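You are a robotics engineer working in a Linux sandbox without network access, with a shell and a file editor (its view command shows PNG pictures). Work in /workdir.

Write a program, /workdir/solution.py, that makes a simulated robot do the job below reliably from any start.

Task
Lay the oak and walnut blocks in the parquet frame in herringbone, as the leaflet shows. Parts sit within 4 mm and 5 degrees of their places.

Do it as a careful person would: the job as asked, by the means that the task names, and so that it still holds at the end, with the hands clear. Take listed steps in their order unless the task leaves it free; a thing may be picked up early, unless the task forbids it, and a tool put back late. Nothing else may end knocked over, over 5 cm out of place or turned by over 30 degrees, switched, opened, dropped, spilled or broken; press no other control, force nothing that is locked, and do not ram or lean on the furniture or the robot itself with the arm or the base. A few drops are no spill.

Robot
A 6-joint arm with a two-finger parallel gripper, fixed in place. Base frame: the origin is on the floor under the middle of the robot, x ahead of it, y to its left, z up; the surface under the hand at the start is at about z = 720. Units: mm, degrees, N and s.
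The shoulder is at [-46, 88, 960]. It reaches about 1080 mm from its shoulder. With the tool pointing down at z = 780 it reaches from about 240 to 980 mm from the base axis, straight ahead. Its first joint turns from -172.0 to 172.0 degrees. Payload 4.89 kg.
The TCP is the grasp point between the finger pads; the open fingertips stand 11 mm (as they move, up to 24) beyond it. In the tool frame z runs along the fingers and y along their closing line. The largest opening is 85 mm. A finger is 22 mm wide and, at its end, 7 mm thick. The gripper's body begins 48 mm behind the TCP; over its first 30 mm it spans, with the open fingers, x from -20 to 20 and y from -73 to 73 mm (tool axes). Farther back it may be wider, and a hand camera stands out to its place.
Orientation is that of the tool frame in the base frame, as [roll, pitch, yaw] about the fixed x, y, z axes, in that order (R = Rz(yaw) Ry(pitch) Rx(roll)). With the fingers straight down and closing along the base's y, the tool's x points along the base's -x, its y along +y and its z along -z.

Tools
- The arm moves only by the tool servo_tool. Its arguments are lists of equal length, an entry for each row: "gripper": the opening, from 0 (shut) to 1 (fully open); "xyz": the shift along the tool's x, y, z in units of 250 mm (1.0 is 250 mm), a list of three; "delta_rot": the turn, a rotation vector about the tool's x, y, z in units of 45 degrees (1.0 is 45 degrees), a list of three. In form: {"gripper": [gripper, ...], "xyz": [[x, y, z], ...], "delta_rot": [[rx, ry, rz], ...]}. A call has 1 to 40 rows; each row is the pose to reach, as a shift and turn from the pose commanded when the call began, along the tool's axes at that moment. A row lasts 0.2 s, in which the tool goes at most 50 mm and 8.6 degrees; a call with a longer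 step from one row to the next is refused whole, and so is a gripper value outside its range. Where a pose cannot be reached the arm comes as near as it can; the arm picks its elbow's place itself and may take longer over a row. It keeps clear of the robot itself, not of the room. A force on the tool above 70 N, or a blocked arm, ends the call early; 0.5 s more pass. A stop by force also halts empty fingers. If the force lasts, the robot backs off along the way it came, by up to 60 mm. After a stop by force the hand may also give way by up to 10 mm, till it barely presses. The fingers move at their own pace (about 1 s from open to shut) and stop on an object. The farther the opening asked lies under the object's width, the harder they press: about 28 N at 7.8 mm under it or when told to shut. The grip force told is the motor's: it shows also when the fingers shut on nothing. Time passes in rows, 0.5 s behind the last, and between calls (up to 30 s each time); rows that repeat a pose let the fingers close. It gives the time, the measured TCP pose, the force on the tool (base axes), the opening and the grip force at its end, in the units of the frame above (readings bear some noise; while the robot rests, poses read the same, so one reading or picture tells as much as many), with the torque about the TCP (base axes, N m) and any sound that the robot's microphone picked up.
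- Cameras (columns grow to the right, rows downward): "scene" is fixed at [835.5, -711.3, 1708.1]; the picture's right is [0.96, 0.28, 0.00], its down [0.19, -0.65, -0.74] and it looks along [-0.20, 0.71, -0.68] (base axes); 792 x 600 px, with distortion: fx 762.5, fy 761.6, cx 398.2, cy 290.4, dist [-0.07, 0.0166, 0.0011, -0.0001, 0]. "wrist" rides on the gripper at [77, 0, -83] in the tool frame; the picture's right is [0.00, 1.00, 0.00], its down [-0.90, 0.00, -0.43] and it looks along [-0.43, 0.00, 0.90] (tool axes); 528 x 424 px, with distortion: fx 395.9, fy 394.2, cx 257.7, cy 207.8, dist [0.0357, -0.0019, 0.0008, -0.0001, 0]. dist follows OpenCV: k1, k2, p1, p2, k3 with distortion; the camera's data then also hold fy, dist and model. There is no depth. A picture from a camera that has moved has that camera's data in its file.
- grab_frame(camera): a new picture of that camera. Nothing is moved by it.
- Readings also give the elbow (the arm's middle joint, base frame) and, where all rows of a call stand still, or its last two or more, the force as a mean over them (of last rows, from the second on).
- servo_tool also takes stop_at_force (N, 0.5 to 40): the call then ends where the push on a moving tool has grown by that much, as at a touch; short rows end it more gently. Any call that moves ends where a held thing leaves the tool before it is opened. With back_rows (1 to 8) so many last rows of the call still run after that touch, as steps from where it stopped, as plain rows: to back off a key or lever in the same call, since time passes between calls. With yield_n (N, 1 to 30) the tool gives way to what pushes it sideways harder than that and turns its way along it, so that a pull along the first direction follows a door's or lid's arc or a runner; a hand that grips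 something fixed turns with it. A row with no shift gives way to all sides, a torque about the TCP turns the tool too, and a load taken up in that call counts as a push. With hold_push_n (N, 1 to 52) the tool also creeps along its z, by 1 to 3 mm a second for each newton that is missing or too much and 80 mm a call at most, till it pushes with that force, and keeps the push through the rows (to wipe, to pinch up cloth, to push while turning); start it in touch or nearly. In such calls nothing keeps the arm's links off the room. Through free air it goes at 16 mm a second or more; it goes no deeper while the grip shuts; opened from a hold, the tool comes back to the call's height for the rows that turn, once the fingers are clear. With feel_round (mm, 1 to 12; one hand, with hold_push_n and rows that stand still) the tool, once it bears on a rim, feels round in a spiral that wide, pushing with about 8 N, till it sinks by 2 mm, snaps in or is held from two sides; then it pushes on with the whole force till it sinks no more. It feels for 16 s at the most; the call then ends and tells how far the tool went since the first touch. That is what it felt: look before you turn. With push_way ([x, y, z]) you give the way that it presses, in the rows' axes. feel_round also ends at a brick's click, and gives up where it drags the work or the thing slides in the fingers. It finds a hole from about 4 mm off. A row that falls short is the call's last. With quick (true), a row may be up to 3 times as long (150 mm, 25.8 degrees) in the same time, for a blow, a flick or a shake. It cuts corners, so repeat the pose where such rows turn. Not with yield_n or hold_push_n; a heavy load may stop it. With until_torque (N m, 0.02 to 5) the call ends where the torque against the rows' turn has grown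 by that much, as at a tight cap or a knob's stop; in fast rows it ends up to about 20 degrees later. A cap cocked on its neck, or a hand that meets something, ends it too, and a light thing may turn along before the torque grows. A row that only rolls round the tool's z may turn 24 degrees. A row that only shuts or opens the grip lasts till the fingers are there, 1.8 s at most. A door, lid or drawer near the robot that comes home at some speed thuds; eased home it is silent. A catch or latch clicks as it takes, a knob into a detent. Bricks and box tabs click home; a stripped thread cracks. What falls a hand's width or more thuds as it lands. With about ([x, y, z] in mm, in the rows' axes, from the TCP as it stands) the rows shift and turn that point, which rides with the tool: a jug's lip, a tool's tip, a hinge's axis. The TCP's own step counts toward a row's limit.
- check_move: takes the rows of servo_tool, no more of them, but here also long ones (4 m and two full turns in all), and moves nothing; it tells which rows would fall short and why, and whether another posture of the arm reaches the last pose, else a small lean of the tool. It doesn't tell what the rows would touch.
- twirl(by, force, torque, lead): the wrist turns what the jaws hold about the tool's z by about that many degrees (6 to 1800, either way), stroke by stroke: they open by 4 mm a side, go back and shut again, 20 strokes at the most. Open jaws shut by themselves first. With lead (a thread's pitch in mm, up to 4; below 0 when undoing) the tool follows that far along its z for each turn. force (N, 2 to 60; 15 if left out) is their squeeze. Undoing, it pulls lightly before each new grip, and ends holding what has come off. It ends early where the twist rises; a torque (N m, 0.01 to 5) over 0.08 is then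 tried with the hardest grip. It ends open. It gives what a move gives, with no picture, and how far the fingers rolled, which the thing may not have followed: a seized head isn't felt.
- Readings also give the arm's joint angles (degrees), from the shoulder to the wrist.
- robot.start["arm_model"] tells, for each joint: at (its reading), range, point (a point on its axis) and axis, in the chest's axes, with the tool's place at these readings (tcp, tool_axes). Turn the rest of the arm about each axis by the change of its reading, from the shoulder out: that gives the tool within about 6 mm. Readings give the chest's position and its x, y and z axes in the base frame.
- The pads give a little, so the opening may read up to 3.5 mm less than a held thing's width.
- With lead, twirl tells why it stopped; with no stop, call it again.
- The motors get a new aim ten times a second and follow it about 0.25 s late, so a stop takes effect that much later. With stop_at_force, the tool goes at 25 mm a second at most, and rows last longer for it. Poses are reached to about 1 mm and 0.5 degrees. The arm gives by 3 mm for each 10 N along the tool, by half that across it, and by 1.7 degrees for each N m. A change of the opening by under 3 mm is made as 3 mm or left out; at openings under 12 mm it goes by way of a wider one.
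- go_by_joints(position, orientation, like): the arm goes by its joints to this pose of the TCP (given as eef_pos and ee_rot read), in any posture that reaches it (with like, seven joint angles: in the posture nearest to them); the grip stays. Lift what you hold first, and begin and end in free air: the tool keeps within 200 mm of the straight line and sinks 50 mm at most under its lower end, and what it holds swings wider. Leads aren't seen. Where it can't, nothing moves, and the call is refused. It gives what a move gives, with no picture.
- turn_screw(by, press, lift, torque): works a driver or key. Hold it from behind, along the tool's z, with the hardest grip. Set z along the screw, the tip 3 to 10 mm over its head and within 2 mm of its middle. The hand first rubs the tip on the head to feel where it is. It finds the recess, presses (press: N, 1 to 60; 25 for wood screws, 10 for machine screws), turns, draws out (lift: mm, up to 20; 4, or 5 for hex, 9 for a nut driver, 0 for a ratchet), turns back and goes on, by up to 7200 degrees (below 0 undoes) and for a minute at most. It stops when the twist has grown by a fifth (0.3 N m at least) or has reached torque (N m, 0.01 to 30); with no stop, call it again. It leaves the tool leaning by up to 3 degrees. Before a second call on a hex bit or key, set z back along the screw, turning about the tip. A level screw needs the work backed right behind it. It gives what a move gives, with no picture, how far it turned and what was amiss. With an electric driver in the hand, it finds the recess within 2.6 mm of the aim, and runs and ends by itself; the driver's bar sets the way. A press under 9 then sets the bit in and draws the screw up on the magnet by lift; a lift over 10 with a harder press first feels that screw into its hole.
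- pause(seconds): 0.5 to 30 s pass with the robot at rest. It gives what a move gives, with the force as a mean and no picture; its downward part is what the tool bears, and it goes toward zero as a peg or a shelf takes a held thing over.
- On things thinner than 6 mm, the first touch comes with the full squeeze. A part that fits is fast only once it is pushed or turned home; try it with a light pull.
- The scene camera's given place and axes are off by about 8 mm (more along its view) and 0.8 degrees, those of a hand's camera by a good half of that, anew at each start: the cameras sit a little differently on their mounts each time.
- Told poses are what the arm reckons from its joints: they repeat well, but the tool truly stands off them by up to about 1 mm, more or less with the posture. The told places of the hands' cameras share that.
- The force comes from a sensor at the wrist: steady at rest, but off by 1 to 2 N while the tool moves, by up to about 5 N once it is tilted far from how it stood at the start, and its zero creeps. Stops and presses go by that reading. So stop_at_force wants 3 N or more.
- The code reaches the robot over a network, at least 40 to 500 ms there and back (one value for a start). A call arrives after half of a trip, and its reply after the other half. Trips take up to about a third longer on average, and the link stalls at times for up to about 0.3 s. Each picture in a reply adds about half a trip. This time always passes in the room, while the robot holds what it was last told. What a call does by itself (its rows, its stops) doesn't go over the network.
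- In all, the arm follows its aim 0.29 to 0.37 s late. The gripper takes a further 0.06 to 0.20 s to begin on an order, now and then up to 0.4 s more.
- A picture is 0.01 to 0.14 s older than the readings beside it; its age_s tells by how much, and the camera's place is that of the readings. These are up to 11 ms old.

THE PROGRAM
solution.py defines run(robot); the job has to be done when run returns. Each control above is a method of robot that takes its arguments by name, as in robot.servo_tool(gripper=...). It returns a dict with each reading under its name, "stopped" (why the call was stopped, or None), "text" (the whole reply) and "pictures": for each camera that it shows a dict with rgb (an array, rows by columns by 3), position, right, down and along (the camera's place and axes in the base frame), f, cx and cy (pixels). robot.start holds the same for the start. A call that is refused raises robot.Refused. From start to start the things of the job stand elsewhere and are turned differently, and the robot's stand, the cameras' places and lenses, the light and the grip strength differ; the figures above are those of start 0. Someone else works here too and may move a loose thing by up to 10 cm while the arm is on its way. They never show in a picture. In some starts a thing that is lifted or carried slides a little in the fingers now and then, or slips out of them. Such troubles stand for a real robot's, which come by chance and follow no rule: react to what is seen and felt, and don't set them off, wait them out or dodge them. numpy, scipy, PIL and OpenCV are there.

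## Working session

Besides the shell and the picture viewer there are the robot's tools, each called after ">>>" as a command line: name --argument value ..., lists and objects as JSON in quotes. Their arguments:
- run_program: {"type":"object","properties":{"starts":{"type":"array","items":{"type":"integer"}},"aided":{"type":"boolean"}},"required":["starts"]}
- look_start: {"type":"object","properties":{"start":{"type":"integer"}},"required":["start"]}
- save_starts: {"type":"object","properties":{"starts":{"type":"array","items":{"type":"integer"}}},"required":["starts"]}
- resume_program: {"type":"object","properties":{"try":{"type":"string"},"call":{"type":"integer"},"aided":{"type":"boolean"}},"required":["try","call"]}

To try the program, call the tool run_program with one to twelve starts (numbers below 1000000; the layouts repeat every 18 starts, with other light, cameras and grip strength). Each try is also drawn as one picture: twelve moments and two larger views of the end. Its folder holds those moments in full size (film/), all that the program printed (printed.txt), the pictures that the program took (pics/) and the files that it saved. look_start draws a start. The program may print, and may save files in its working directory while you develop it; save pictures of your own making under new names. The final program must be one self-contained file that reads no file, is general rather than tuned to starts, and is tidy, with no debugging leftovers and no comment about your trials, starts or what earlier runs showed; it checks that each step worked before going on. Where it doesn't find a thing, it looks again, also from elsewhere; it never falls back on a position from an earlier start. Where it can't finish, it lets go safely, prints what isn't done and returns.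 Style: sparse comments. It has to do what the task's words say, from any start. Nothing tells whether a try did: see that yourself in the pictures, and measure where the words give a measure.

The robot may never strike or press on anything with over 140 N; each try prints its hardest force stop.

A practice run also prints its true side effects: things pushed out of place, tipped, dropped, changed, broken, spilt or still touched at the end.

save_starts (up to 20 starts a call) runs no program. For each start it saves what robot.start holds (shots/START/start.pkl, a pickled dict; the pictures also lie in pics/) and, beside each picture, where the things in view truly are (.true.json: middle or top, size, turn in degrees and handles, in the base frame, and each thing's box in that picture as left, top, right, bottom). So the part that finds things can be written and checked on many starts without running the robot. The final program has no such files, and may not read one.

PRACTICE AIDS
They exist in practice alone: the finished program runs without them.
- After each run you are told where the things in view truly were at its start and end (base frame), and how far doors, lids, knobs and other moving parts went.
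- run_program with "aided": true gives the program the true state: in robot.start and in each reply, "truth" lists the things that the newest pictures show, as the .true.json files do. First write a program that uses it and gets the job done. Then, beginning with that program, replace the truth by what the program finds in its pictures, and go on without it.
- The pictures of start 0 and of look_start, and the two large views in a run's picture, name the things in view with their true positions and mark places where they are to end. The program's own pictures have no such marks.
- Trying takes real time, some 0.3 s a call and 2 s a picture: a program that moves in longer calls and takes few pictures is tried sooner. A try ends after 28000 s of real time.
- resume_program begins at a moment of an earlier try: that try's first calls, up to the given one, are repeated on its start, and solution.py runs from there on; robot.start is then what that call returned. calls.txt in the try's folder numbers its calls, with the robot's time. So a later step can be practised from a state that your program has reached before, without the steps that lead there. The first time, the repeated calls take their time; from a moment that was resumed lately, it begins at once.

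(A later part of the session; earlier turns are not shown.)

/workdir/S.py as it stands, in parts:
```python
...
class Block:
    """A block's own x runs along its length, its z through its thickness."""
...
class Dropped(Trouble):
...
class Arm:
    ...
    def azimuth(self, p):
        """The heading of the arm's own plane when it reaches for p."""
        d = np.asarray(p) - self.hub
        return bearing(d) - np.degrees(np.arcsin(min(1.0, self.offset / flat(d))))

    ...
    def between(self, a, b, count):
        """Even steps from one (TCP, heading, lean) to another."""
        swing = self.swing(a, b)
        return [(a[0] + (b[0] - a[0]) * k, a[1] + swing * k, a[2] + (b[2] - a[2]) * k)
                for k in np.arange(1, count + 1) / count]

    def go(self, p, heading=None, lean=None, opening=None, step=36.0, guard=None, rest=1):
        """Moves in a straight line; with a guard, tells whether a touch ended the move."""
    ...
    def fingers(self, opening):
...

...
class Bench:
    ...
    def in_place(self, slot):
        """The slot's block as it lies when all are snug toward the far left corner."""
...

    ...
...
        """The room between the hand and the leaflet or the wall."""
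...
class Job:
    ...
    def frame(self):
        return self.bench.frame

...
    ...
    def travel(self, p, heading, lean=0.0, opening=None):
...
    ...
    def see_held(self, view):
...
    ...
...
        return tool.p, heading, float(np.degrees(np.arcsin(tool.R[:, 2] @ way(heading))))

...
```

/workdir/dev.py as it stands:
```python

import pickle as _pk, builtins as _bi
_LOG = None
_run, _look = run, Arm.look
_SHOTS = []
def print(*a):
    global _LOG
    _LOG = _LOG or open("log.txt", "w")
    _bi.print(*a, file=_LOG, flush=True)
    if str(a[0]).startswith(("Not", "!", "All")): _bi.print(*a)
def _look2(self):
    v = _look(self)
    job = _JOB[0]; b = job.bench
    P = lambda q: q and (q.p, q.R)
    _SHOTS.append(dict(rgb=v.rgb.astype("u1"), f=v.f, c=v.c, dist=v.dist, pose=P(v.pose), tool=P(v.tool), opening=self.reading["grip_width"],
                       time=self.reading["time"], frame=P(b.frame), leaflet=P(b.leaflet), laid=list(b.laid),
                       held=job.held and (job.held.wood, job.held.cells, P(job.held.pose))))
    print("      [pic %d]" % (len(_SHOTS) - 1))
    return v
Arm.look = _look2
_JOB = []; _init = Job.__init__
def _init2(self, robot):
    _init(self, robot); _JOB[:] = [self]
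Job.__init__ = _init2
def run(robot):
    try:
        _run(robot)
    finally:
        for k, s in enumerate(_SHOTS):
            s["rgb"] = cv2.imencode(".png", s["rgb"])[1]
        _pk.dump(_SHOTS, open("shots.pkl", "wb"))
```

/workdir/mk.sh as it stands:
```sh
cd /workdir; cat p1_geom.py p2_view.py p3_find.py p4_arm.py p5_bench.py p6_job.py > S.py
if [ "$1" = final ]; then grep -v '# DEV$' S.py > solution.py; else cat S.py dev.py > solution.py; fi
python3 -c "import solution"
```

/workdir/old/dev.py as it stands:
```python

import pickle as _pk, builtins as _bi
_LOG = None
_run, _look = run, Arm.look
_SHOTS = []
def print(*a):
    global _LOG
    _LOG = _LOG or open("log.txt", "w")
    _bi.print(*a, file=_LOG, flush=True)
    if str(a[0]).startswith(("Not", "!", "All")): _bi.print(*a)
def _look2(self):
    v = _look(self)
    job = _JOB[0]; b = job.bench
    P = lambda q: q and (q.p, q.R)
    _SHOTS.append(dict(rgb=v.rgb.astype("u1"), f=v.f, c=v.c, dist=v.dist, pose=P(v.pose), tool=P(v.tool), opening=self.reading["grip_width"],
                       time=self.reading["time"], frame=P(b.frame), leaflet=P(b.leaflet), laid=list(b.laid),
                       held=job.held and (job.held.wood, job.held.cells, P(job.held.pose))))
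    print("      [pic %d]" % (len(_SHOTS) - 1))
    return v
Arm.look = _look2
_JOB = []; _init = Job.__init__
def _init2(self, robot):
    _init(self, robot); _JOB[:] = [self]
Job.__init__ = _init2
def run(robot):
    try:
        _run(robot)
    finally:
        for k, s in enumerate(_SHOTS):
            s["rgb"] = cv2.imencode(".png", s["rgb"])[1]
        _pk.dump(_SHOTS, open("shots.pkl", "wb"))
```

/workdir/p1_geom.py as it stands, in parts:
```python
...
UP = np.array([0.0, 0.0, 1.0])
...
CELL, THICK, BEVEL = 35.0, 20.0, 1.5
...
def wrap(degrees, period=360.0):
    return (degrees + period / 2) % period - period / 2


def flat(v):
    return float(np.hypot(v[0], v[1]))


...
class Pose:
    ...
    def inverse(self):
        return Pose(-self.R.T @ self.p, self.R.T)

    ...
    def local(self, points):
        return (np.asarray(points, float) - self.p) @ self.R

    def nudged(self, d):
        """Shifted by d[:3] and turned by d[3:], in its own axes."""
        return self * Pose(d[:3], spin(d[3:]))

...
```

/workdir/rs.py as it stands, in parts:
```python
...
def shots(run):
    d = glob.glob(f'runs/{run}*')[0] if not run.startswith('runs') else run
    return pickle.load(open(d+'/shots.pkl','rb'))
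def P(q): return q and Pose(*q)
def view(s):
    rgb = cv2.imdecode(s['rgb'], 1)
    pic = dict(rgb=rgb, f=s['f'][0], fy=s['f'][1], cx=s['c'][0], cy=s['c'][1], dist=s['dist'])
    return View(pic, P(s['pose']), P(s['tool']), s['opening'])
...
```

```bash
    tries[:, 3] *= random.choice([0, 0.4, 1], count)
    tries[:, 4] = random.normal(size=count) * random.choice([0, 20], count)
    scores = score(tries, 0)
    for keep, scale, sharp in ((600, 1.0, 0), (300, 0.7, 0), (120, 0.5, 1), (60, 0.3, 1), (30, 0.15, 1), (20, 0.1, 1)):
        best = leaders(tries, scores, keep)
        best[:, 2] = resting(best)[0][:, 2]
        tries = np.repeat(best, 90, 0)
        tries = np.vstack([best, tries + random.normal(size=tries.shape) * [5, 5, 6, 16, 10, 8] * scale])
        scores = score(tries, sharp)
    finds = [block.placed(Pose(p, R)).fitted(views, [1.5, 1.5, 1.5, 4, 3, 3], 6)
             for p, R in zip(*resting(leaders(tries, scores, 5)))]
    best = max(finds, key=lambda b: b.support(views))
    print("  stray", best, best.pose.p.round(1), round(best.tilt), round(best.lie), round(best.support(views), 2), round(scores.max(), 2))  # DEV
    if best.support(views) < 0.6:
        return None
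    return best if best.pose.R[2, 2] > 0 else best.placed(best.pose.nudged([0, 0, 0, 180, 0, 0]))


'''+s[b:]
open('p3_find.py','w').write(s)
s=open('p1_geom.py').read()
s=s.replace('''def footprint(points):''','''BOX_EDGES = np.array([(k + z, (k + 1) % 4 + z) for k in range(4) for z in (0, 4)] + [(k, k + 4) for k in range(4)])
# Points within a box, as weights of its corners.
INNER_POINTS = np.array([np.tile([(1 - u) * (1 - v), u * (1 - v), u * v, (1 - u) * v], 2) / 2
                         for u in (0.2, 0.4, 0.6, 0.8) for v in (0.3, 0.7)])


def footprint(points):''')
open('p1_geom.py','w').write(s)

s=open('p4_arm.py').read()
s=s.replace('''class Dropped(Trouble):
    """The block left the fingers."""
''','''class Dropped(Trouble):
    """The block left the fingers at one of these places."""

    def __init__(self, places):
        super().__init__("a block slipped out")
        self.places = places
''')
s=s.replace('''    @property
    def force(self):
        return np.array(self.reading.get("mean force") or self.reading["ft_force"], float)
''','''    @property  # DEV
    def force(self):  # DEV
        return np.array(self.reading.get("mean force") or self.reading["ft_force"], float)  # DEV
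  # DEV
''').replace("  # DEV\n\n    def azimuth","  # DEV\n    def azimuth")
s=s.replace('''        back = self.aim.inverse()
''','''        start, back = self.aim.p, self.aim.inverse()
''')
s=s.replace('''self.reading["grip_width"] < CELL - 6:
            self.carrying = False
            raise Dropped("the block slipped out")''','''self.reading["grip_width"] < THICK / 2:
            self.carrying = False
            raise Dropped([self.tool.p, start, (self.tool.p + start) / 2])''')
s=s.replace('''        change = abs(max(opening, CELL if opening == 0 else 0) - self.reading["grip_width"])
        self.go(self.aim.p, opening=opening, rest=3 + int(change / 20))''','''        self.go(self.aim.p, opening=opening, rest=3)''')
open('p4_arm.py','w').write(s)
EOF
cat > p5_bench.py <<'EOF'

# ---------------------------------------------------------------- the bench

Slot = namedtuple("Slot", "wood column row cells")
# tips: where the fingertips go; plain: the block can be laid straight from this grip
Grip = namedtuple("Grip", "tips heading width plain")
SLOTS = [Slot(*entry) for entry in PATTERN]


def cells_of(slot):
    across, down = (1, 0) if slot.wood == "oak" else (0, 1)
    return [(slot.column + k * across, slot.row + k * down) for k in range(slot.cells)]


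class Bench:
    """What is known of the table: the frame, the loose blocks and what the hand must avoid."""

    def __init__(self, arm):
        self.arm = arm
        self.frame = self.leaflet = self.wall = None
        self.loose, self.laid, self.patches = [], [], []
        self.ground = np.zeros((0, 2))

    @property
    def table(self):
        return self.frame.p[2] - FLOOR

    def frame_box(self):
        return self.frame.world(box_corners(-OUTER, OUTER, -FRONT, OUTER, -FLOOR, RIM))

    def leaflet_boxes(self):
        half = LEAFLET_WIDTH / 2
        sheet = rectangle(-half, half, 0, LEAFLET_HEIGHT) @ turn("x", LEAFLET_SLOPE).T
        return [self.leaflet.world(np.vstack([rectangle(-half, half, 0, 190), sheet[2:]]))] if self.leaflet else []

    def in_place(self, slot):
        """The slot's block as it lies when all are snug toward the far left corner."""
        column, row = np.mean(cells_of(slot), 0) + 0.5
        middle = [column * CELL - INNER, INNER - row * CELL, THICK / 2]
        return Block(slot.wood, slot.cells, self.frame * level(middle, 0 if slot.wood == "oak" else 90))

    def laid_boxes(self, margin=1.0):
        return [self.in_place(slot).corners(margin) for slot in self.laid]

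    def beside(self, slot, across, down):
        """What borders on the slot on that side: "rail", "block" or None."""
        near = {(column + across, row + down) for column, row in cells_of(slot)}
        if any(not 0 <= k < 6 for cell in near for k in cell):
            return "rail"
        return "block" if any(near & set(cells_of(other)) for other in self.laid) else None

    def solids(self, but=()):
        """The outline and the height of all that stands on the table."""
        parts = [(-OUTER, OUTER, -FRONT, OUTER, -FLOOR, 0),
                 (-OUTER, -INNER, -FRONT, OUTER, 0, RIM), (INNER, OUTER, -FRONT, OUTER, 0, RIM),
                 (-OUTER, OUTER, -FRONT, -INNER, 0, RIM), (-OUTER, OUTER, INNER, OUTER, 0, RIM)]
        boxes = [self.frame.world(box_corners(*part)) for part in parts] + self.leaflet_boxes()
        boxes += self.laid_boxes(0) + [b.corners() for b in self.loose if b not in but]
        return [(footprint(box), box[:, 2].max()) for box in boxes]

    def of_kind(self, kind):
        return [b for b in self.loose if b.kind == kind]

    def missing(self):
        """The kinds of which fewer are known than are still needed."""
        needed = Counter((s.wood, s.cells) for s in SLOTS if s not in self.laid)
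        return list(needed - Counter(b.kind for b in self.loose))

    def forget(self, block):
        self.loose = [b for b in self.loose if b is not block]

    def astray(self, block):
        return block.tilt > 1 or block.bottom > self.table + 2

    def settled(self, block):
        """A block that lies nearly flat at the height of a known surface lies just so."""
        for z in self.table + np.array([0, FLOOR, FLOOR + RIM, FLOOR + THICK]):
            if block.tilt < 6 - block.cells and abs(block.pose.p[2] - THICK / 2 - z) < 2.5:
                return block.placed(level(at_height(block.pose.p, z + THICK / 2), block.pose.yaw))
        return block

    def note_blocks(self, view):
        """Brings the list of loose blocks up to date with a picture."""
        view = view.without([self.frame_box()] + self.leaflet_boxes())
        found, patches = find_blocks(view, self.table)
        strays = [b.footprint() for b in self.loose if self.astray(b)]
        found = [b for b in found if self.on_bench(b.pose.p) and all(gap(b.footprint(), s) > -6 for s in strays)]
        wood = view.wood()

        def gone(old):
            if any(gap(old.footprint(), new.footprint()) < -6 for new in found):
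                return True
            face = grid(old.pose, old.half[0] - 6, old.half[1] - 6, 5.0).reshape(-1, 3)
            return np.mean(view.sees(face) & (view.at(wood, face) < 0.3)) > 0.3

        self.loose = [old for old in self.loose if not gone(old)] + found
        self.patches += [p for p in patches if self.on_bench(p)]
        self.ground = footprint(np.vstack([self.ground, self.frame_box()[:, :2]] + [b.pose.p[:2] for b in found]))

    def on_bench(self, p):
        x, y, _ = self.frame.local(p)
        return abs(x) < 650 and -260 < y < 480

    def on_known_ground(self, p, margin=0.0):
        return cv2.pointPolygonTest(self.ground.astype(np.float32), (float(p[0]), float(p[1])), True) > margin

    def headroom(self, p, heading, lean=0.0, opening=CELL + GRIP_ROOM, held=None):
        """The room between the hand and the leaflet or the wall."""
        y = opening / 2
        balls = [(0, 0, -85, 43), (0, 0, -135, 43), (0, 0, -185, 45), (0, 0, -245, 60), (-40, 0, -90, 30),
                 (78, 0, -92, 31)]
        for side in (-1, 1):
            balls += [(0, side * (y + 3), 14, 12), (0, side * (y + 8), -12, 16), (0, side * (34 + y / 2), -45, 21)]
        if held:
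            balls += [(*held.pose.world([k * (held.half[0] - 17), 0, 0]), 24) for k in (-1, 0, 1)]
        balls = np.array(balls, float)
        points, room = Pose(p, tool_axes(heading, lean)).world(balls[:, :3]), np.full(len(balls), 500.0)
        if self.leaflet:
            q = self.leaflet.local(points) @ turn("x", LEAFLET_SLOPE)
            nearest = np.clip(q, [-LEAFLET_WIDTH / 2, 0, 0], [LEAFLET_WIDTH / 2, LEAFLET_HEIGHT, 0])
            room = np.linalg.norm(q - nearest, axis=1)
        if self.wall:
            room = np.minimum(room, self.wall.local(points)[:, 0])
        return float((room - balls[:, 3]).min())

    def room_at(self, p, heading, lean=0.0, opening=CELL + GRIP_ROOM):
        """The least headroom on the way down to p; none if that is out of reach."""
        points = [p + z * UP for z in (-2, 32, 64)]
        if not all(self.arm.reaches(q, heading, lean) for q in points[::2]):
            return 0.0
        return min(self.headroom(q, heading, lean, opening) for q in points)

    def grip_at(self, block, hand, solids):
        """The grip with the hand over that spot, and the room that its fingers have; or None."""
        cut = hand.local(block.wires(28))
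        cut = cut[np.abs(cut[:, 0]) < 6]
        low, high = cut[:, 1].min(), cut[:, 1].max()
        top = min(cut[cut[:, 1] < low + 2, 2].max(), cut[cut[:, 1] > high - 2, 2].max())
        hand, y = hand.nudged([0, (low + high) / 2, 0, 0, 0, 0]), (high - low) / 2
        near = [(gap(hand.world(rectangle(-11, 11, s * (y + 1.5), s * (y + GRIP_ROOM / 2 + out))), outline), z - up)
                for outline, z in solids for out, up in ((7, 0), (14, 10)) for s in (-1, 1)]
        floor = max([self.table + 2] + [z + 0.8 for room, z in near if room < 1.5])
        plain = block.tilt < 1 and abs(2 * y - CELL) < 2 and top - GRIP_DEPTH >= floor
        z = top - GRIP_DEPTH if plain else max(top - 12, floor)
        if 2 * y > 74 or top - z < 5:
            return None
        room = min([8.0] + [room for room, height in near if height > z - 0.5])
        return Grip(at_height(hand.p, z), hand.yaw, 2 * y, plain), room

    def best_grip(self, block, solids=None):
        """How to take the block from above, or None."""
        solids = self.solids([block]) if solids is None else solids
        solids = [(outline, z) for outline, z in solids if gap(outline, block.footprint()) < 28]
        best, choice = -np.inf, None
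        for heading in block.lie + 90 * np.arange(4):
            spare = np.ptp(block.corners() @ way(heading)) / 2 - 18
            for shift in (0, -8, 8, -16, 16, -24, 24, -30, 30):
                hand = level(at_height(block.pose.p, 0) + shift * way(heading), heading)
                if abs(shift) > max(spare, 0) or not self.arm.reaches(at_height(hand.p, self.table + 50), heading):
                    continue
                grip, room = self.grip_at(block, hand, solids) or (None, 0)
                if grip is None:
                    continue
                head = self.room_at(grip.tips + tip_length(grip.width) * UP, heading, 0, grip.width + GRIP_ROOM)
                score = (20 * grip.plain + room + min(head, 35) / 4 - abs(shift) / 5 - grip.tips[2] / 2
                         - abs(wrap(heading - self.arm.azimuth(grip.tips))) / 60)
                if head > 8 and score > best:
                    best, choice = score, grip
        return choice

    def touch_pose(self, top):
        """The least lean at which the fingertips can press on that point: (TCP, heading, lean), or None."""
        azimuth = self.arm.azimuth(top)
        for lean in (0, 12, 18, 24, 30, 36, 42):
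            for heading in azimuth + np.array([0, -20, 20, -45, 45, -90, 90]):
                p = top - tool_axes(heading, lean) @ [11 if lean else 0, 0, tip_length(TOUCH_OPENING)]
                if self.room_at(p, heading, lean, TOUCH_OPENING) > 8:
                    return p, heading, lean
        return None

    def slides(self, block):
        """Straight slides of the block, the shortest first, each with the loose blocks in its way."""
        shape = block.footprint()
        things = [(b, b.footprint()) for b in self.loose if b is not block]
        things += [(None, outline) for outline, z in self.solids(self.loose) if z > block.bottom + 3]
        things = [(b, o, min(5.0, gap(shape, o) - 1)) for b, o in things if gap(shape, o) < 180]
        for length in range(15, 170, 12):
            for angle in range(0, 360, 15):
                step = length * way(self.frame.yaw + angle)
                if not self.on_known_ground(block.pose.p + step, -8):
                    continue
                swept = footprint(np.vstack([shape, shape + step[:2]]))
                hits = [b for b, o, need in things if gap(swept, o) < need]
                if None not in hits:
                    yield step, swept, hits

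    def plan_slide(self, block):
        """Which block to slide, and how, so that this one can be gripped; or None."""
        def can_slide(b, step):
            pose = self.touch_pose(b.top)
            return pose and all(self.room_at(pose[0] + k * step, *pose[1:], TOUCH_OPENING) > 8 for k in (0.5, 1))

        def frees(step, without):
            moved = block.placed(Pose(block.pose.p + step * (1 - 7 / flat(step)), block.pose.R))
            return self.best_grip(moved, self.solids([block] + without)) and can_slide(block, step)

        slides = list(self.slides(block))
        for step, _, hits in slides:
            if not hits and frees(step, []):
                return block, step
        for step, swept, hits in sorted(slides, key=lambda s: len(s[2])):
            if hits and frees(step, hits):
                for aside, _, more in self.slides(hits[0]):
                    if not more and gap(swept, hits[0].footprint() + aside[:2]) > 14 and can_slide(hits[0], aside):
                        return hits[0], aside
        return None

    def plan_topple(self, block):
        """For a block that stands on its side on the table: the TCP, the heading and the way to tip it; or None."""
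        if block.tilt < 80 or block.bottom > self.table + 3:
            return None
        for toward in block.lie + np.array([90, -90]):
            spot = level(block.top, toward)
            fall = spot.world(rectangle(THICK / 2, 58, -block.half[0], block.half[0]))
            p = spot.world([THICK / 2 + 6, 0, tip_length(TOUCH_OPENING)])
            if self.on_known_ground(fall.mean(0), -8) and all(gap(fall, o) > 4 for o, _ in self.solids([block])):
                for heading in (toward, toward + 180):
                    if all(self.room_at(p + k * way(toward), heading, 0, TOUCH_OPENING) > 8 for k in (0, 26)):
                        return p, heading, way(toward)
        return None

    def free_spot(self):
        """Where on the table, and how turned, a block has the most room."""
        solids, best = self.solids(), (-np.inf,)
        for p in grid(self.frame, 450, 240, 30.0).reshape(-1, 3):
            for heading in self.arm.azimuth(p) + np.array([0, -45, 45, 90]):
                if self.on_known_ground(p, 15) and self.room_at(p + 20 * UP, heading, 0, 85) > 25:
                    outline = level(p, heading).world(rectangle(-60, 60, -35, 35))
                    score = min(45, *(gap(outline, o) for o, _ in solids)) - flat(p - self.frame.p) / 50
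                    best = max(best, (score, p, heading), key=lambda entry: entry[0])
        if len(best) == 1:
            raise Trouble("there is no free spot on the table")
        return best[1:]

EOF
rm p5_job.py; cat > p6_job.py <<'EOF'

# ---------------------------------------------------------------- the job

class Job:
    def __init__(self, robot):
        self.arm = Arm(robot)
        self.bench = Bench(self.arm)
        self.held = None    # the block in the fingers, with its pose in the tool's axes
        self.grain = None   # the bearing of its grain from its own x, if it can be laid from this grip
        self.traces = []    # where to look for blocks that were lost from sight

    @property
    def frame(self):
        return self.bench.frame

    def rise(self):
        """Straight up, until the hand and what it holds are above everything."""
        arm, z = self.arm, self.bench.table + CRUISE
        if self.held:
            hang = self.held.placed(Pose(np.zeros(3), arm.aim.R) * self.held.pose).bottom
            z = max(z, self.frame.p[2] + THICK + 14 - hang)
        if arm.aim.p[2] < z - 3:
            arm.go(arm.within_reach(at_height(arm.aim.p, z), arm.lean), step=15 if self.held else 25, rest=0)

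    def travel(self, p, heading, lean=0.0, opening=None):
        """Goes there above the blocks, round the leaflet if need be, and comes down from above."""
        arm, bench = self.arm, self.bench
        opening = arm.opening if opening is None else opening
        if flat(p - arm.aim.p) > 35 or abs(wrap(heading - arm.heading)) > 10:
            self.rise()
        start, wide = (arm.aim.p, arm.heading, arm.lean), max(opening, arm.opening)
        goal = (at_height(p, max(p[2], min(start[0][2], bench.table + CRUISE))), heading, lean)

        def room(route):
            return min(bench.headroom(*pose, wide, self.held)
                       for a, b in zip([start] + route, route) for pose in arm.between(a, b, 12))

        def toward_robot(pose, distance, turned):
            return arm.within_reach(pose[0] - distance * self.frame.R[:, 1], turned[2]), turned[1], turned[2]

        routes = [[goal]]
        for distance in (0, 70, 140, 210):
            routes += [[toward_robot(goal, distance, goal), goal], [toward_robot(start, distance, start), goal],
                       [toward_robot(start, distance, start), toward_robot(goal, distance, goal), goal]]
        enough = min(25, bench.headroom(*start, wide, self.held), bench.headroom(*goal, wide, self.held)) - 2
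        route = next((r for r in routes if room(r) >= enough), None) or max(routes, key=room)
        for stop in route:
            arm.go(*stop, opening=opening, step=24 if self.held else 42)
        if np.linalg.norm(arm.tool.p - goal[0]) > 6:
            raise Trouble("the arm fell short")
        if goal[0][2] > p[2] + 1:
            arm.go(p, step=20)
        arm.trust_reading()

    def look_over(self, point, height, heading=None):
        """A picture with the point near its middle, from about that height above the table."""
        heading = self.arm.azimuth(point) if heading is None else heading
        p = self.arm.within_reach(at_height(point, self.bench.table + height) - way(heading) * (0.3 * height - 35))
        for _ in range(30):
            if self.bench.headroom(p, heading, 0, 85) > 20:
                break
            p = self.arm.within_reach(p + 0.08 * at_height(self.frame.world([0, -100, 0]) - p, 0))
        self.travel(p, heading, opening=85)
        return self.arm.look()

    def feel(self, point, heading, above=13, force=3.5):
        """How far over the point the fingertips meet something, or None."""
        p = point + tip_length(TOUCH_OPENING) * UP
        self.travel(p + above * UP, heading, 0, TOUCH_OPENING)
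        if self.arm.go(p - 7 * UP, step=1.6, guard=force, rest=0):
            return self.arm.tool.p[2] - p[2]
        return None

    # ------------------------------------------------------------ getting to know the bench

    def find_frame(self):
        """The frame's rough pose, from the scene camera and then from above it."""
        arm, ahead = self.arm, np.array([550.0, 100.0, self.frame.p[2] if self.frame else TABLE + FLOOR])
        arm.go(arm.within_reach(at_height(arm.aim.p, TABLE + 300)), opening=85)
        guess, score, _ = spot_frame(arm.look_from_afar(), ahead, 650)
        for place in [guess.p] + [ahead + [0, y, 0] for y in (250, 0, -250)]:
            azimuth = arm.azimuth(place)
            arm.go(arm.within_reach(at_height(place, TABLE + 300) - 70 * way(azimuth)), azimuth, 0)
            for look, around, reach in ((arm.look, place, 250), (arm.look_from_afar, ahead, 650)):
                guess, score, label = spot_frame(look(), around, reach)
                print("  spot", guess.p.round(), round(guess.yaw), round(score, 2), round(label, 2))  # DEV
                if score > 0.5 and label > 0.1:
                    self.bench.frame = guess
                    return
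        raise Trouble("the frame was not found")

    def measure_frame(self):
        """Feels the frame's height, then finds its exact pose and how the hand's camera truly sits."""
        heading = self.frame.yaw + 90
        height = self.feel(self.frame.p, heading, 18)
        if height is None or height > 8:
            raise Trouble("the frame's floor was not felt")
        self.bench.frame = Pose(self.frame.p + height * UP, self.frame.R)
        views = [self.look_over(self.frame.world([x, 0, 0]), above, heading + turned)
                 for x, above, turned in ((0, 200, 90), (-85, 240, 0), (85, 240, 0), (0, 170, -90))]
        frame, mount, share = calibrate(views, self.frame, self.arm.mount)
        print("frame", frame.p.round(1), round(frame.yaw, 2), mount.p.round(1), round(share, 2))  # DEV
        if share < 0.7:
            raise Trouble("the frame's edges do not fit the pictures")
        self.bench.frame, self.arm.mount = frame, mount

    def survey(self):
        arm, bench, views = self.arm, self.bench, []
        for x, y in ((310, -140), (300, 60), (0, -140), (-310, -140), (-300, 60)):
            self.travel(arm.within_reach(self.frame.world([x, y, 290])), self.frame.yaw + 90, opening=85)
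            views.append(arm.look())
        leaflet, strength = find_leaflet(views, self.frame)
        bench.leaflet = leaflet if strength > 0.1 else bench.leaflet
        wall, strength = find_wall(views[3:], self.frame)
        bench.wall = wall if strength > 0.1 else bench.wall
        bench.patches = []
        for view in views:
            bench.note_blocks(view)
        print("survey", len(bench.loose), self.frame.local(leaflet.p).round(), round(strength, 2), bench.missing())  # DEV

    def check_frame(self):
        """Follows the frame, which may have been moved; gives a picture of it."""
        for spread in ((4, 4, 1.5), (8, 8, 3)):
            view = self.look_over(self.frame.world([0, -10, 0]), 215, self.frame.yaw + 90)
            frame, share = fit_frame([view.without(self.bench.laid_boxes())], self.frame, spread)
            print("  frame", self.frame.local(frame.p)[:2].round(1), round(frame.yaw - self.frame.yaw, 2), round(share, 2))  # DEV
            if share > 0.5:
                self.bench.frame = frame
                return view
            self.find_frame()
        raise Trouble("the frame was lost from sight")

    # ------------------------------------------------------------ finding a block

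    def look_for_missing(self, places):
        """Looks near these places for the blocks that are missing, however they may lie."""
        bench, done = self.bench, []
        for place in places:
            if not bench.missing() or any(flat(place - p) < 60 for p in done):
                continue
            done.append(place)
            views = []
            for turned in (0, 80, -80):
                if bench.missing():
                    views.append(self.look_over(place, 210, self.arm.azimuth(place) + turned))
                    bench.note_blocks(views[-1])
            for kind in bench.missing():
                stray = find_stray(views, kind, place, bench.solids(), bench.table)
                bench.loose += [bench.settled(stray)] if stray else []

    def search_widely(self, kind):
        bench = self.bench
        self.survey()
        for x, y in ((-400, -60), (-380, 180), (-170, 130), (170, 130), (380, 180), (400, -60), (0, -160)):
            if not bench.of_kind(kind):
                bench.note_blocks(self.look_over(self.frame.world([x, y, 0]), 260))
        patches = [p for p in bench.patches if all(flat(p - b.pose.p) > 15 for b in bench.loose)]
        for place in [self.frame.p] + sorted(patches, key=lambda p: flat(p - self.frame.p))[:10]:
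            if not bench.of_kind(kind):
                self.look_for_missing([place])

    def choose(self, kind):
        """A block that has gone astray comes first, else the nearest one of the kind."""
        bench, traces, self.traces = self.bench, self.traces, []
        self.look_for_missing(traces)
        if not bench.of_kind(kind):
            self.search_widely(kind)
        blocks = [b for b in bench.loose if bench.astray(b)] or bench.of_kind(kind)
        if not blocks:
            raise Trouble(f"no {Block(*kind, None)} is in sight")
        return min(blocks, key=lambda b: flat(b.pose.p - self.frame.p) + (0 if bench.best_grip(b) else 1000))

    def lose(self, block, *places):
        self.bench.forget(block)
        self.traces += places or [block.pose.p]

    def see_again(self, block, view):
        """The block as a new picture shows it, or None if it is no longer there."""
        bench = self.bench
        seen = block.fitted([view], [3, 3, 0, 0, 0, 3], 14)
        there = seen.support([view]) > (0.5 if bench.astray(block) else 0.7) and seen.wood_in(view) == block.wood
        print("  again", block, block.pose.local(seen.pose.p).round(1), round(seen.support([view]), 2), seen.wood_in(view))  # DEV
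        bench.note_blocks(view)
        bench.loose = [b for b in bench.loose if b is not block and not (there and flat(b.pose.p - seen.pose.p) < 12)]
        if not there:
            self.lose(block)
            return None
        bench.loose.append(seen)
        return seen

    # ------------------------------------------------------------ moving a block about

    def drag(self, p, heading, lean, step):
        """Presses lightly with the fingertips, the TCP at p, and draws what is under them along."""
        arm = self.arm
        self.travel(p + 14 * UP, heading, lean, TOUCH_OPENING)
        touched = arm.go(p - 6 * UP, step=1.6, guard=3.5, rest=0)
        print("  drag", touched, (arm.tool.p - p).round(1), step.round(), lean, arm.force)  # DEV
        if touched and abs(arm.tool.p[2] - p[2]) < 5:
            arm.go(arm.aim.p - 2.2 * UP)
            print("   pressed", (arm.tool.p - p).round(1), arm.force)  # DEV
            arm.go(arm.aim.p + step, step=4, guard=12)
            print("   drawn", (arm.tool.p - p).round(1), arm.force, arm.reading["stopped"])  # DEV
        self.rise()

    def slide(self, block):
        """Slides the block, or one that is in its way, so that it can be gripped."""
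        bench = self.bench
        block = self.see_again(block, self.look_over(block.pose.p, 170))
        if block is None or bench.best_grip(block):
            return
        plan = bench.plan_slide(block)
        if plan is None:
            raise Trouble(f"the {block} cannot be reached")
        block, step = plan
        self.drag(*bench.touch_pose(block.top), step)
        self.lose(block, block.pose.p + step, block.pose.p)

    def topple(self, block, p, heading, direction):
        self.drag(p, heading, 0, 26 * direction - 5 * UP)
        self.lose(block)

    def pick(self, block, grip):
        arm, bench = self.arm, self.bench
        self.travel(grip.tips + 87 * UP, grip.heading, opening=grip.width + GRIP_ROOM)
        view = arm.look()
        block = self.see_again(block, view)
        grip = block and bench.best_grip(block)
        if not grip:
            return
        p = grip.tips + tip_length(grip.width) * UP
        if abs(wrap(grip.heading - arm.heading)) > 10:
            self.travel(at_height(p, arm.aim.p[2]), grip.heading, opening=grip.width + GRIP_ROOM)
        arm.go(p + 30 * UP, grip.heading, 0, grip.width + GRIP_ROOM)
        arm.trust_reading()
        touched = arm.go(p, step=4, guard=5)
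        if not touched:
            arm.fingers(0)
        width = arm.reading["grip_width"]
        print("  grip", block, block.pose.p.round(1), grip.plain, round(grip.width, 1), touched, width, (arm.tool.p - p).round(1))  # DEV
        if touched or width < THICK - 4:
            arm.fingers(grip.width + GRIP_ROOM)
            self.rise()
            self.lose(block)
            return
        pose, plain = arm.tool.inverse() * block.pose, grip.plain and abs(width - CELL) < 2
        self.held = block.placed(Pose(pose.p * [1, 0, 1], np.diag([-1.0, 1, -1])) if plain else pose)
        self.grain = 90 * round((block.grain_in(view) - grip.heading) / 90) if plain else None
        arm.carrying = True
        bench.forget(block)

    def release(self):
        self.arm.carrying, self.held = False, None
        self.arm.fingers(min(85, self.arm.reading["grip_width"] + GRIP_ROOM))

    def put_down(self):
        """Sets the held block on a free spot of the table."""
        arm, bench = self.arm, self.bench
        self.rise()
        spot, heading = bench.free_spot()
        up = self.held.pose.R[:, 2] * -np.sign(self.held.pose.R[2, 2])
        lean = float(np.clip(np.degrees(np.arctan2(-up[0], -up[2])), -20, 20)) * (abs(up[2]) > 0.6)
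        print("  put down", spot.round(), round(lean))  # DEV
        self.travel(at_height(spot, arm.aim.p[2]), heading, lean)
        arm.go(at_height(spot, bench.table + tip_length(0) + 4), step=2.5, guard=4, rest=0)
        self.release()
        self.rise()
        self.traces.insert(0, spot)

    # ------------------------------------------------------------ laying it

    def see_held(self, view):
        """Measures how the block sits in the fingers; tells whether it can be laid like that."""
        expected = self.held.placed(view.tool * self.held.pose)
        still = expected.fitted([view], [0.6, 0.6, 0.3, 0.2, 0.3, 0.6], 5)
        slid_to = max((expected.placed(expected.pose.nudged([x, 0, 0, 0, pitch, 0]))
                       .fitted([view], [4, 0.6, 3, 0.2, 4, 0.6], 16)
                       for x in (0, -6, 6, -14, 14) for pitch in (0, -8, 8)), key=lambda b: b.support([view]))
        seen = slid_to if slid_to.support([view]) > still.support([view]) + 0.12 else still
        change = expected.pose.inverse() * seen.pose  # DEV
        print("  held", "SLID" * (seen is slid_to), change.p.round(1), Rotation.from_matrix(change.R).as_rotvec(degrees=True).round(1), round(still.support([view]), 2), round(slid_to.support([view]), 2))  # DEV
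        self.held = seen.placed(view.tool.inverse() * seen.pose)
        depth = -self.held.pose.local([0, 0, tip_length(CELL)])[2] + THICK / 2
        return seen.support([view]) > 0.55 and self.held.tilt < 7 and 2.5 < depth < GRIP_DEPTH + 2.5

    def hand_for(self, middle, yaw):
        """The TCP, heading and lean that put the held block level, with its middle there."""
        tool = level(middle, yaw) * self.held.pose.inverse()
        heading = bearing(tool.R[:, 1]) - 90
        return tool.p, heading, float(np.degrees(np.arcsin(tool.R[:, 2] @ way(heading))))

    def snug(self, direction, distance):
        """Slides the held block until it touches."""
        touched = self.arm.go(self.arm.aim.p + direction * distance, step=0.7, guard=3, rest=0)
        print("   snug", touched, (self.frame.R.T @ self.arm.force).round(1))  # DEV

    def insert(self, slot, yaw):
        """Lowers the held block beside its place and slides it home; tells whether it went in."""
        arm, bench = self.arm, self.bench
        place, high, low, offset = bench.in_place(slot).pose.p, [], [], np.zeros(3)
        for home, side in ((-self.frame.R[:, 0], (1, 0)), (self.frame.R[:, 1], (0, 1))):
            behind, ahead = bench.beside(slot, *side), bench.beside(slot, -side[0], -side[1])
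            if behind != "block":
                offset -= PLAY * home
                (high if behind else low).append((home, PLAY + 3.5))
            elif ahead == "rail":
                offset += PLAY * home
                high.append((-home, PLAY + 1))
                low.append((home, 3.5))
        self.travel(*self.hand_for(place + offset + 26 * UP, yaw))
        # First between the rim's height and that of the laid blocks, then below the rim.
        if arm.go(self.hand_for(place + offset + 15 * UP, yaw)[0], step=2.5, guard=5):
            return False
        for direction, distance in high:
            self.snug(direction, distance)
        tips = self.frame.p[2] + THICK + 1.0 + 11 * abs(np.sin(np.radians(arm.lean)))
        if arm.go(at_height(arm.aim.p, tips + tip_length(CELL)), step=1.5, guard=6):
            print("   down touched", arm.force)  # DEV
            if self.held.placed(arm.tool * self.held.pose).bottom > self.frame.p[2] + RIM - 2:
                return False
        for direction, distance in low:
            self.snug(direction, distance)
        print("   at", (self.frame.R.T @ (arm.tool.world(self.held.pose.p) - place)).round(1))  # DEV
        return True

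    def lay(self, slot):
        """Carries the held block to its place and lets it go there; tells whether that worked."""
        arm, bench = self.arm, self.bench
        for _ in range(3):
            place = bench.in_place(slot).pose
            yaw = min(place.yaw - self.grain + np.array([0, 180]), key=lambda a: abs(wrap(a - arm.azimuth(place.p))))
            self.rise()
            self.travel(*self.hand_for(place.p + (THICK + 16) * UP, yaw))
            view = arm.look()
            if not self.see_held(view):
                return False
            in_hand = self.held.placed(view.tool * self.held.pose).corners(2)
            frame, share = fit_frame([view.without(bench.laid_boxes() + [in_hand])], self.frame, (1.5, 1.5, 0.25))
            print("  hover", self.frame.local(frame.p)[:2].round(1), round(frame.yaw - self.frame.yaw, 2), round(share, 2))  # DEV
            if share < 0.4:
                return False
            yaw, bench.frame = yaw + wrap(frame.yaw - self.frame.yaw), frame
            if self.insert(slot, yaw):
                self.release()
                arm.go(arm.aim.p + 13 * UP, step=7, rest=0)
                self.seat(slot, bench.in_place(slot), arm.heading)
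                return True
        return False

    def seat(self, slot, block, heading):
        """Counts the block as laid if it is felt to lie flat and is seen in its place."""
        bench = self.bench
        self.lose(block)
        height = self.feel(block.top, heading)
        if height is not None and 1.2 < height < 10:
            self.feel(block.top, heading, force=15)
            height = self.feel(block.top, heading)
        print("   top", height and round(height, 1))  # DEV
        if height is None or abs(height) > 1.5:
            return
        bench.laid.append(slot)
        view = self.check_frame()
        place = bench.in_place(slot)
        seen = place.fitted([view], [5, 5, 0, 0, 0, 3], 14)
        print("  laid", place.pose.local(seen.pose.p)[:2].round(1), round(place.support([view]), 2), round(seen.support([view]), 2))  # DEV
        if flat(seen.pose.p - place.pose.p) > 3 and seen.support([view]) > max(0.7, place.support([view]) + 0.3):
            bench.laid.remove(slot)
            bench.loose.append(seen)
        for other in list(bench.laid):
            if bench.in_place(other).wood_in(view) != other.wood:
                print("! wrong wood", other)  # DEV
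                height = self.feel(bench.in_place(other).top, self.frame.yaw + 90, 45)
                if height is None:
                    bench.laid.remove(other)
        bench.note_blocks(view)
        if slot in bench.laid:
            self.traces = []

    def nearly_in(self, block, slot):
        place = self.bench.in_place(slot)
        turned = abs(wrap(block.pose.yaw - place.pose.yaw, 90 if slot.cells == 1 else 180))
        return (block.kind == place.kind and block.tilt < 1 and abs(block.bottom - place.bottom) < 1
                and flat(block.pose.p - place.pose.p) < 12 and turned < 6)

    def slide_home(self, slot, block):
        place = self.bench.in_place(slot)
        step = place.pose.p - block.pose.p
        if flat(step) > 1.5:
            self.drag(block.top + tip_length(TOUCH_OPENING) * UP, block.pose.yaw, 0, step * (1 + 1.5 / flat(step)))
        self.bench.forget(block)
        self.seat(slot, place, place.pose.yaw)

    # ------------------------------------------------------------ the whole

    def advance(self, slot):
        """Does the next thing that the slot needs."""
        bench, kind = self.bench, (slot.wood, slot.cells)
        if self.held:
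            if self.held.kind != kind or self.grain is None:
                self.put_down()
            elif not self.lay(slot):
                self.put_down()
                self.check_frame()
                self.traces.append(bench.in_place(slot).pose.p)
            return
        block = self.choose(kind)
        topple, grip = bench.plan_topple(block), bench.best_grip(block)
        if self.nearly_in(block, slot):
            self.slide_home(slot, block)
        elif topple:
            self.topple(block, *topple)
        elif grip:
            self.pick(block, grip)
        else:
            self.slide(block)

    def prepare(self):
        self.find_frame()
        self.measure_frame()
        self.survey()

    def open_slots(self):
        return [slot for slot in SLOTS if slot not in self.bench.laid]

    def work(self):
        """Goes on until all is laid; gives what stopped it otherwise."""
        steps, troubles, ready = Counter(), Counter(), False
        while self.open_slots():
            slot = self.open_slots()[0]
            steps[slot] += 1
            if steps[slot] > 30:
                return "a block would not go in"
            print(tuple(slot), self.arm.reading["time"])  # DEV
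            try:
                self.advance(slot) if ready else self.prepare()
                ready = True
            except Dropped as dropped:
                print("! dropped", self.held, dropped.places[0].round())  # DEV
                self.held, self.traces = None, dropped.places + self.traces
            except (Trouble, self.arm.robot.Refused) as trouble:
                print("! trouble", trouble)  # DEV
                troubles[slot] += 1
                if troubles[slot] > 3:
                    return str(trouble)
        return None

    def withdraw(self):
        """Sets down whatever is held and takes the hand clear."""
        try:
            if self.held:
                self.put_down()
        except (Trouble, self.arm.robot.Refused):
            self.release()
        if self.frame:
            self.rise()
            self.travel(self.arm.within_reach(self.frame.world([0, -120, 260])), self.frame.yaw + 90, opening=85)


def run(robot):
    job = Job(robot)
    reason = job.work()
    try:
        job.withdraw()
    except (Trouble, robot.Refused) as trouble:
        print("The hand could not be taken clear:", trouble)
    if reason:
        print(f"Not done, as {reason}. Still to lay:")
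        for slot in job.open_slots():
            print(f"  {Block(slot.wood, slot.cells, None)} at column {slot.column + 1}, row {slot.row + 1}")
    else:
        print("All 16 blocks are laid.")
EOF
sed -i 's/p5_job.py/p5_bench.py p6_job.py/' mk.sh; bash mk.sh; python3 -m pyflakes S.py 2>&1 | head
```

```text
python3.13: No module named pyflakes
```

```bash
cd /workdir && cat >> dev.py <<'EOF'


INJECT = 0.0
_lay, _rng, _DONE = Job.lay, np.random.default_rng(), set()
def _lay2(self, slot):
    arm, bench = self.arm, self.bench
    if slot not in _DONE and _rng.random() < INJECT:
        _DONE.add(slot)
        place = bench.in_place(slot).pose
        yaw = min(place.yaw - self.grain + np.array([0, 180]), key=lambda a: abs(wrap(a - arm.azimuth(place.p))))
        self.rise()
        goal = self.hand_for(place.p + (THICK + 16) * UP, yaw)
        path = arm.between((arm.aim.p, arm.heading, arm.lean), goal, 60)
        near = [q for q in path if np.abs(self.frame.local(q[0])[:2]).max() < 165 and bench.headroom(*q, 50, self.held) > 20] or [goal]
        q = near[_rng.integers(len(near))]
        d = goal[0] - arm.aim.p; d /= np.linalg.norm(d)
        self.travel(q[0] - 20 * d, q[1], q[2])
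        arm.carrying = False
        arm.go(q[0] + 20 * d, opening=50, step=20)
        arm.fingers(0)
        raise Dropped([q[0] + 45 * d])
    return _lay(self, slot)
Job.lay = _lay2
_stray, _STR = find_stray, []
def find_stray(views, kind, around, solids, table):
    r = _stray(views, kind, around, solids, table)
    truth = _JOB[0].arm.robot.grab_frame(camera="wrist").get("truth")
    _STR.append(dict(n=len(_SHOTS), count=len(views), kind=kind, around=around, solids=solids, table=table, truth=truth, found=r and (r.pose.p, r.pose.R)))
    _pk.dump(_STR, open("strays.pkl", "wb"))
    if truth:
        print("  truth", [(t["centre"], t["yaw"], t["tilt"]) for t in truth if t["name"] == repr(Block(*kind, None)) and flat(np.array(t["centre"]) - around) < 130 and (t["tilt"] or all(flat(np.array(t["centre"]) - _JOB[0].bench.in_place(s).pose.p) > 4 for s in _JOB[0].bench.laid))])
    return r
EOF
sed -i 's/if str(a\[0\]).startswith(("Not", "!", "All"))/if str(a[0]).startswith(("Not", "All", "The", "  long", "  short", "  square"))/' dev.py
bash mk.sh; python3 - <<'EOF'
# offline: held fit under simulated slides
from rs import *
import time, S as M
M.print=lambda *a: None
rng=np.random.default_rng(1)
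class A: pass
res=[];null=[]
for run in ('007','008_start2','008_start4','008_start5'):
  for s in shots(run):
    if not s['held']: continue
    v=view(s); w,c,p=s['held']; true=P(p)
    j=Job.__new__(Job); j.held=Block(w,c,true); t=time.time(); ok=j.see_held(v); t=time.time()-t
    ch=true.inverse()*j.held.pose; null.append([ok,*ch.p,*Rotation.from_matrix(ch.R).as_rotvec(degrees=True)])
    d=[rng.uniform(-8,8)*rng.integers(2),0,rng.uniform(-3,3)*rng.integers(2),0,rng.uniform(-8,8)*rng.integers(2),0]
    j.held=Block(w,c,true.nudged(d)); ok=j.see_held(v)
    ch=true.inverse()*j.held.pose; e=[ch.p[0],ch.p[2],Rotation.from_matrix(ch.R).as_rotvec(degrees=True)[1]]
    if not ok or abs(e[0])>2 or abs(e[1])>2 or abs(e[2])*c>7: print(run,w,c,ok,np.round(d,1)[[0,2,4]],np.round(e,1))
    res.append(e)
null=np.array(null); print(t,null.mean(0).round(2),abs(null).max(0).round(2),len(res))
EOF
```

```text
007 walnut 2 True [ 0.  -1.3 -4.6] [ 1.  -1.5 -3.7]
008_start2 oak 3 True [ 3.6 -0.  -0. ] [-2.7  0.1 -3.8]
008_start2 oak 3 True [-0. -0. -3.] [-4.   1.8 -2.6]
008_start2 walnut 1 False [0.  2.8 4.7] [-1.7  4.2 -4.9]
008_start2 walnut 2 False [4.1 2.5 0. ] [-10.5   4.3 -16.4]
008_start2 walnut 3 False [-6.8 -0.1 -0. ] [-7.2  2.4 -5.4]
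008_start4 oak 3 False [-7.6 -0.  -0. ] [-7.7  2.8 -5.6]
008_start5 oak 3 True [ 0.  -0.   5.2] [-4.4  1.9 -2.2]
008_start5 oak 3 False [-0.   2.8 -2.6] [-0.2  2.4 -2.7]
0.1814107894897461 [ 1.    0.13 -0.1   0.04 -0.   -0.5   0.13] [1.   1.06 0.81 0.94 0.04 3.77 1.12] 64
```

>>> run_program --starts '[6,7]'

```text
start 6: the program crashed; ended at 687 s after 368 calls; force stops 0; side effects: none; picture: runs/009_start6/film.png
truly, at the start (base frame, mm): short oak block middle [266.0, 560.0, 730.0], turned 128.0 degrees; square oak block middle [353.0, 532.0, 730.0], turned 152.0 degrees; long walnut block middle [663.0, 66.0, 730.0], turned 19.0 degrees; long walnut block middle [722.0, 145.0, 730.0], turned -51.0 degrees; long walnut block middle [792.0, 228.0, 730.0], turned 79.0 degrees; short walnut block middle [779.0, -58.0, 730.0], turned 172.0 degrees; square walnut block middle [906.0, 162.0, 730.0], turned 68.0 degrees; square oak block middle [609.0, 572.0, 730.0], turned 33.0 degrees; short oak block middle [596.0, 681.0, 730.0], turned 138.0 degrees; long oak block middle [393.0, 612.0, 730.0], turned -57.0 degrees; long oak block middle [428.0, 444.0, 730.0], turned -39.0 degrees; long oak block middle [519.0, 523.0, 730.0], turned -57.0 degrees; long oak block middle [382.0, 373.0, 730.0], turned -58.0 degrees; square walnut block middle [853.0, 289.0, 730.0], turned -135.0 degrees; short walnut block middle [844.0, 3.0, 730.0], turned -67.0 degrees; long walnut block middle [761.0, 384.0, 730.0], turned 131.0 degrees
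truly, at the end (base frame, mm): short oak block middle [686.0, 311.0, 750.0], turned -45.0 degrees; square oak block middle [723.0, 323.0, 750.0], turned 135.0 degrees; long walnut block middle [625.0, 225.0, 750.0], turned 45.0 degrees; long walnut block middle [625.0, 372.0, 750.0], turned 45.0 degrees; long walnut block middle [526.0, 372.0, 750.0], turned 45.0 degrees; short walnut block middle [587.0, 236.0, 750.0], turned -135.0 degrees; square walnut block middle [551.0, 248.0, 750.0], turned 45.0 degrees; square oak block middle [575.0, 422.0, 750.0], turned -45.0 degrees; short oak block middle [612.0, 434.0, 750.0], turned 135.0 degrees; long oak block middle [502.0, 298.0, 750.0], turned 135.0 degrees; long oak block middle [650.0, 298.0, 750.0], turned -45.0 degrees; long oak block middle [600.0, 298.0, 750.0], turned 135.0 degrees; long oak block middle [551.0, 298.0, 750.0], turned 135.0 degrees; square walnut block middle [699.0, 348.0, 750.0], turned -135.0 degrees; short walnut block middle [662.0, 360.0, 750.0], turned 45.0 degrees; long walnut block middle [575.0, 372.0, 750.0], turned -135.0 degrees
All 16 blocks are laid.
Traceback (most recent call last):
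  File "solution.py", line 1517, in run
    _pk.dump(_SHOTS, open("shots.pkl", "wb"))
    ~~~~~~~~^^^^^^^^^^^^^^^^^^^^^^^^^^^^^^^^^
_pickle.PicklingError: Can't pickle <class '<run_path>.Slot'>: import of module '<run_path>' failed

start 7: the program crashed; ended at 685 s after 408 calls; force stops 0; side effects: none; picture: runs/009_start7/film.png
truly, at the start (base frame, mm): short oak block middle [244.0, 628.0, 730.0], turned 27.0 degrees; square oak block middle [635.0, 596.0, 730.0], turned -87.0 degrees; long walnut block middle [591.0, 166.0, 730.0], turned 140.0 degrees; long walnut block middle [670.0, 266.0, 730.0], turned -46.0 degrees; long walnut block middle [795.0, 433.0, 730.0], turned 113.0 degrees; short walnut block middle [739.0, 101.0, 730.0], turned -167.0 degrees; square walnut block middle [938.0, 395.0, 730.0], turned -160.0 degrees; square oak block middle [169.0, 692.0, 730.0], turned -33.0 degrees; short oak block middle [529.0, 868.0, 730.0], turned 169.0 degrees; long oak block middle [271.0, 772.0, 730.0], turned -167.0 degrees; long oak block middle [345.0, 541.0, 730.0], turned 32.0 degrees; long oak block middle [381.0, 650.0, 730.0], turned -52.0 degrees; long oak block middle [433.0, 698.0, 730.0], turned -38.0 degrees; square walnut block middle [579.0, 265.0, 730.0], turned -26.0 degrees; short walnut block middle [802.0, 218.0, 730.0], turned -7.0 degrees; long walnut block middle [755.0, 348.0, 730.0], turned -23.0 degrees
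truly, at the end (base frame, mm): short oak block middle [540.0, 574.0, 750.0], turned -44.0 degrees; square oak block middle [503.0, 562.0, 750.0], turned -44.0 degrees; long walnut block middle [555.0, 365.0, 750.0], turned -134.0 degrees; long walnut block middle [504.0, 512.0, 750.0], turned 46.0 degrees; long walnut block middle [455.0, 512.0, 750.0], turned -134.0 degrees; short walnut block middle [517.0, 377.0, 750.0], turned -134.0 degrees; square walnut block middle [479.0, 388.0, 750.0], turned -134.0 degrees; square oak block middle [652.0, 465.0, 750.0], turned -44.0 degrees; short oak block middle [616.0, 451.0, 750.0], turned 136.0 degrees; long oak block middle [430.0, 437.0, 750.0], turned 136.0 degrees; long oak block middle [579.0, 439.0, 750.0], turned -44.0 degrees; long oak block middle [529.0, 439.0, 750.0], turned 136.0 degrees; long oak block middle [480.0, 438.0, 750.0], turned 136.0 degrees; square walnut block middle [627.0, 489.0, 750.0], turned 46.0 degrees; short walnut block middle [590.0, 501.0, 750.0], turned 46.0 degrees; long walnut block middle [553.0, 513.0, 750.0], turned 46.0 degrees
All 16 blocks are laid.
Traceback (most recent call last):
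  File "solution.py", line 1517, in run
    _pk.dump(_SHOTS, open("shots.pkl", "wb"))
    ~~~~~~~~^^^^^^^^^^^^^^^^^^^^^^^^^^^^^^^^^
_pickle.PicklingError: Can't pickle <class '<run_path>.Slot'>: import of module '<run_path>' failed
```

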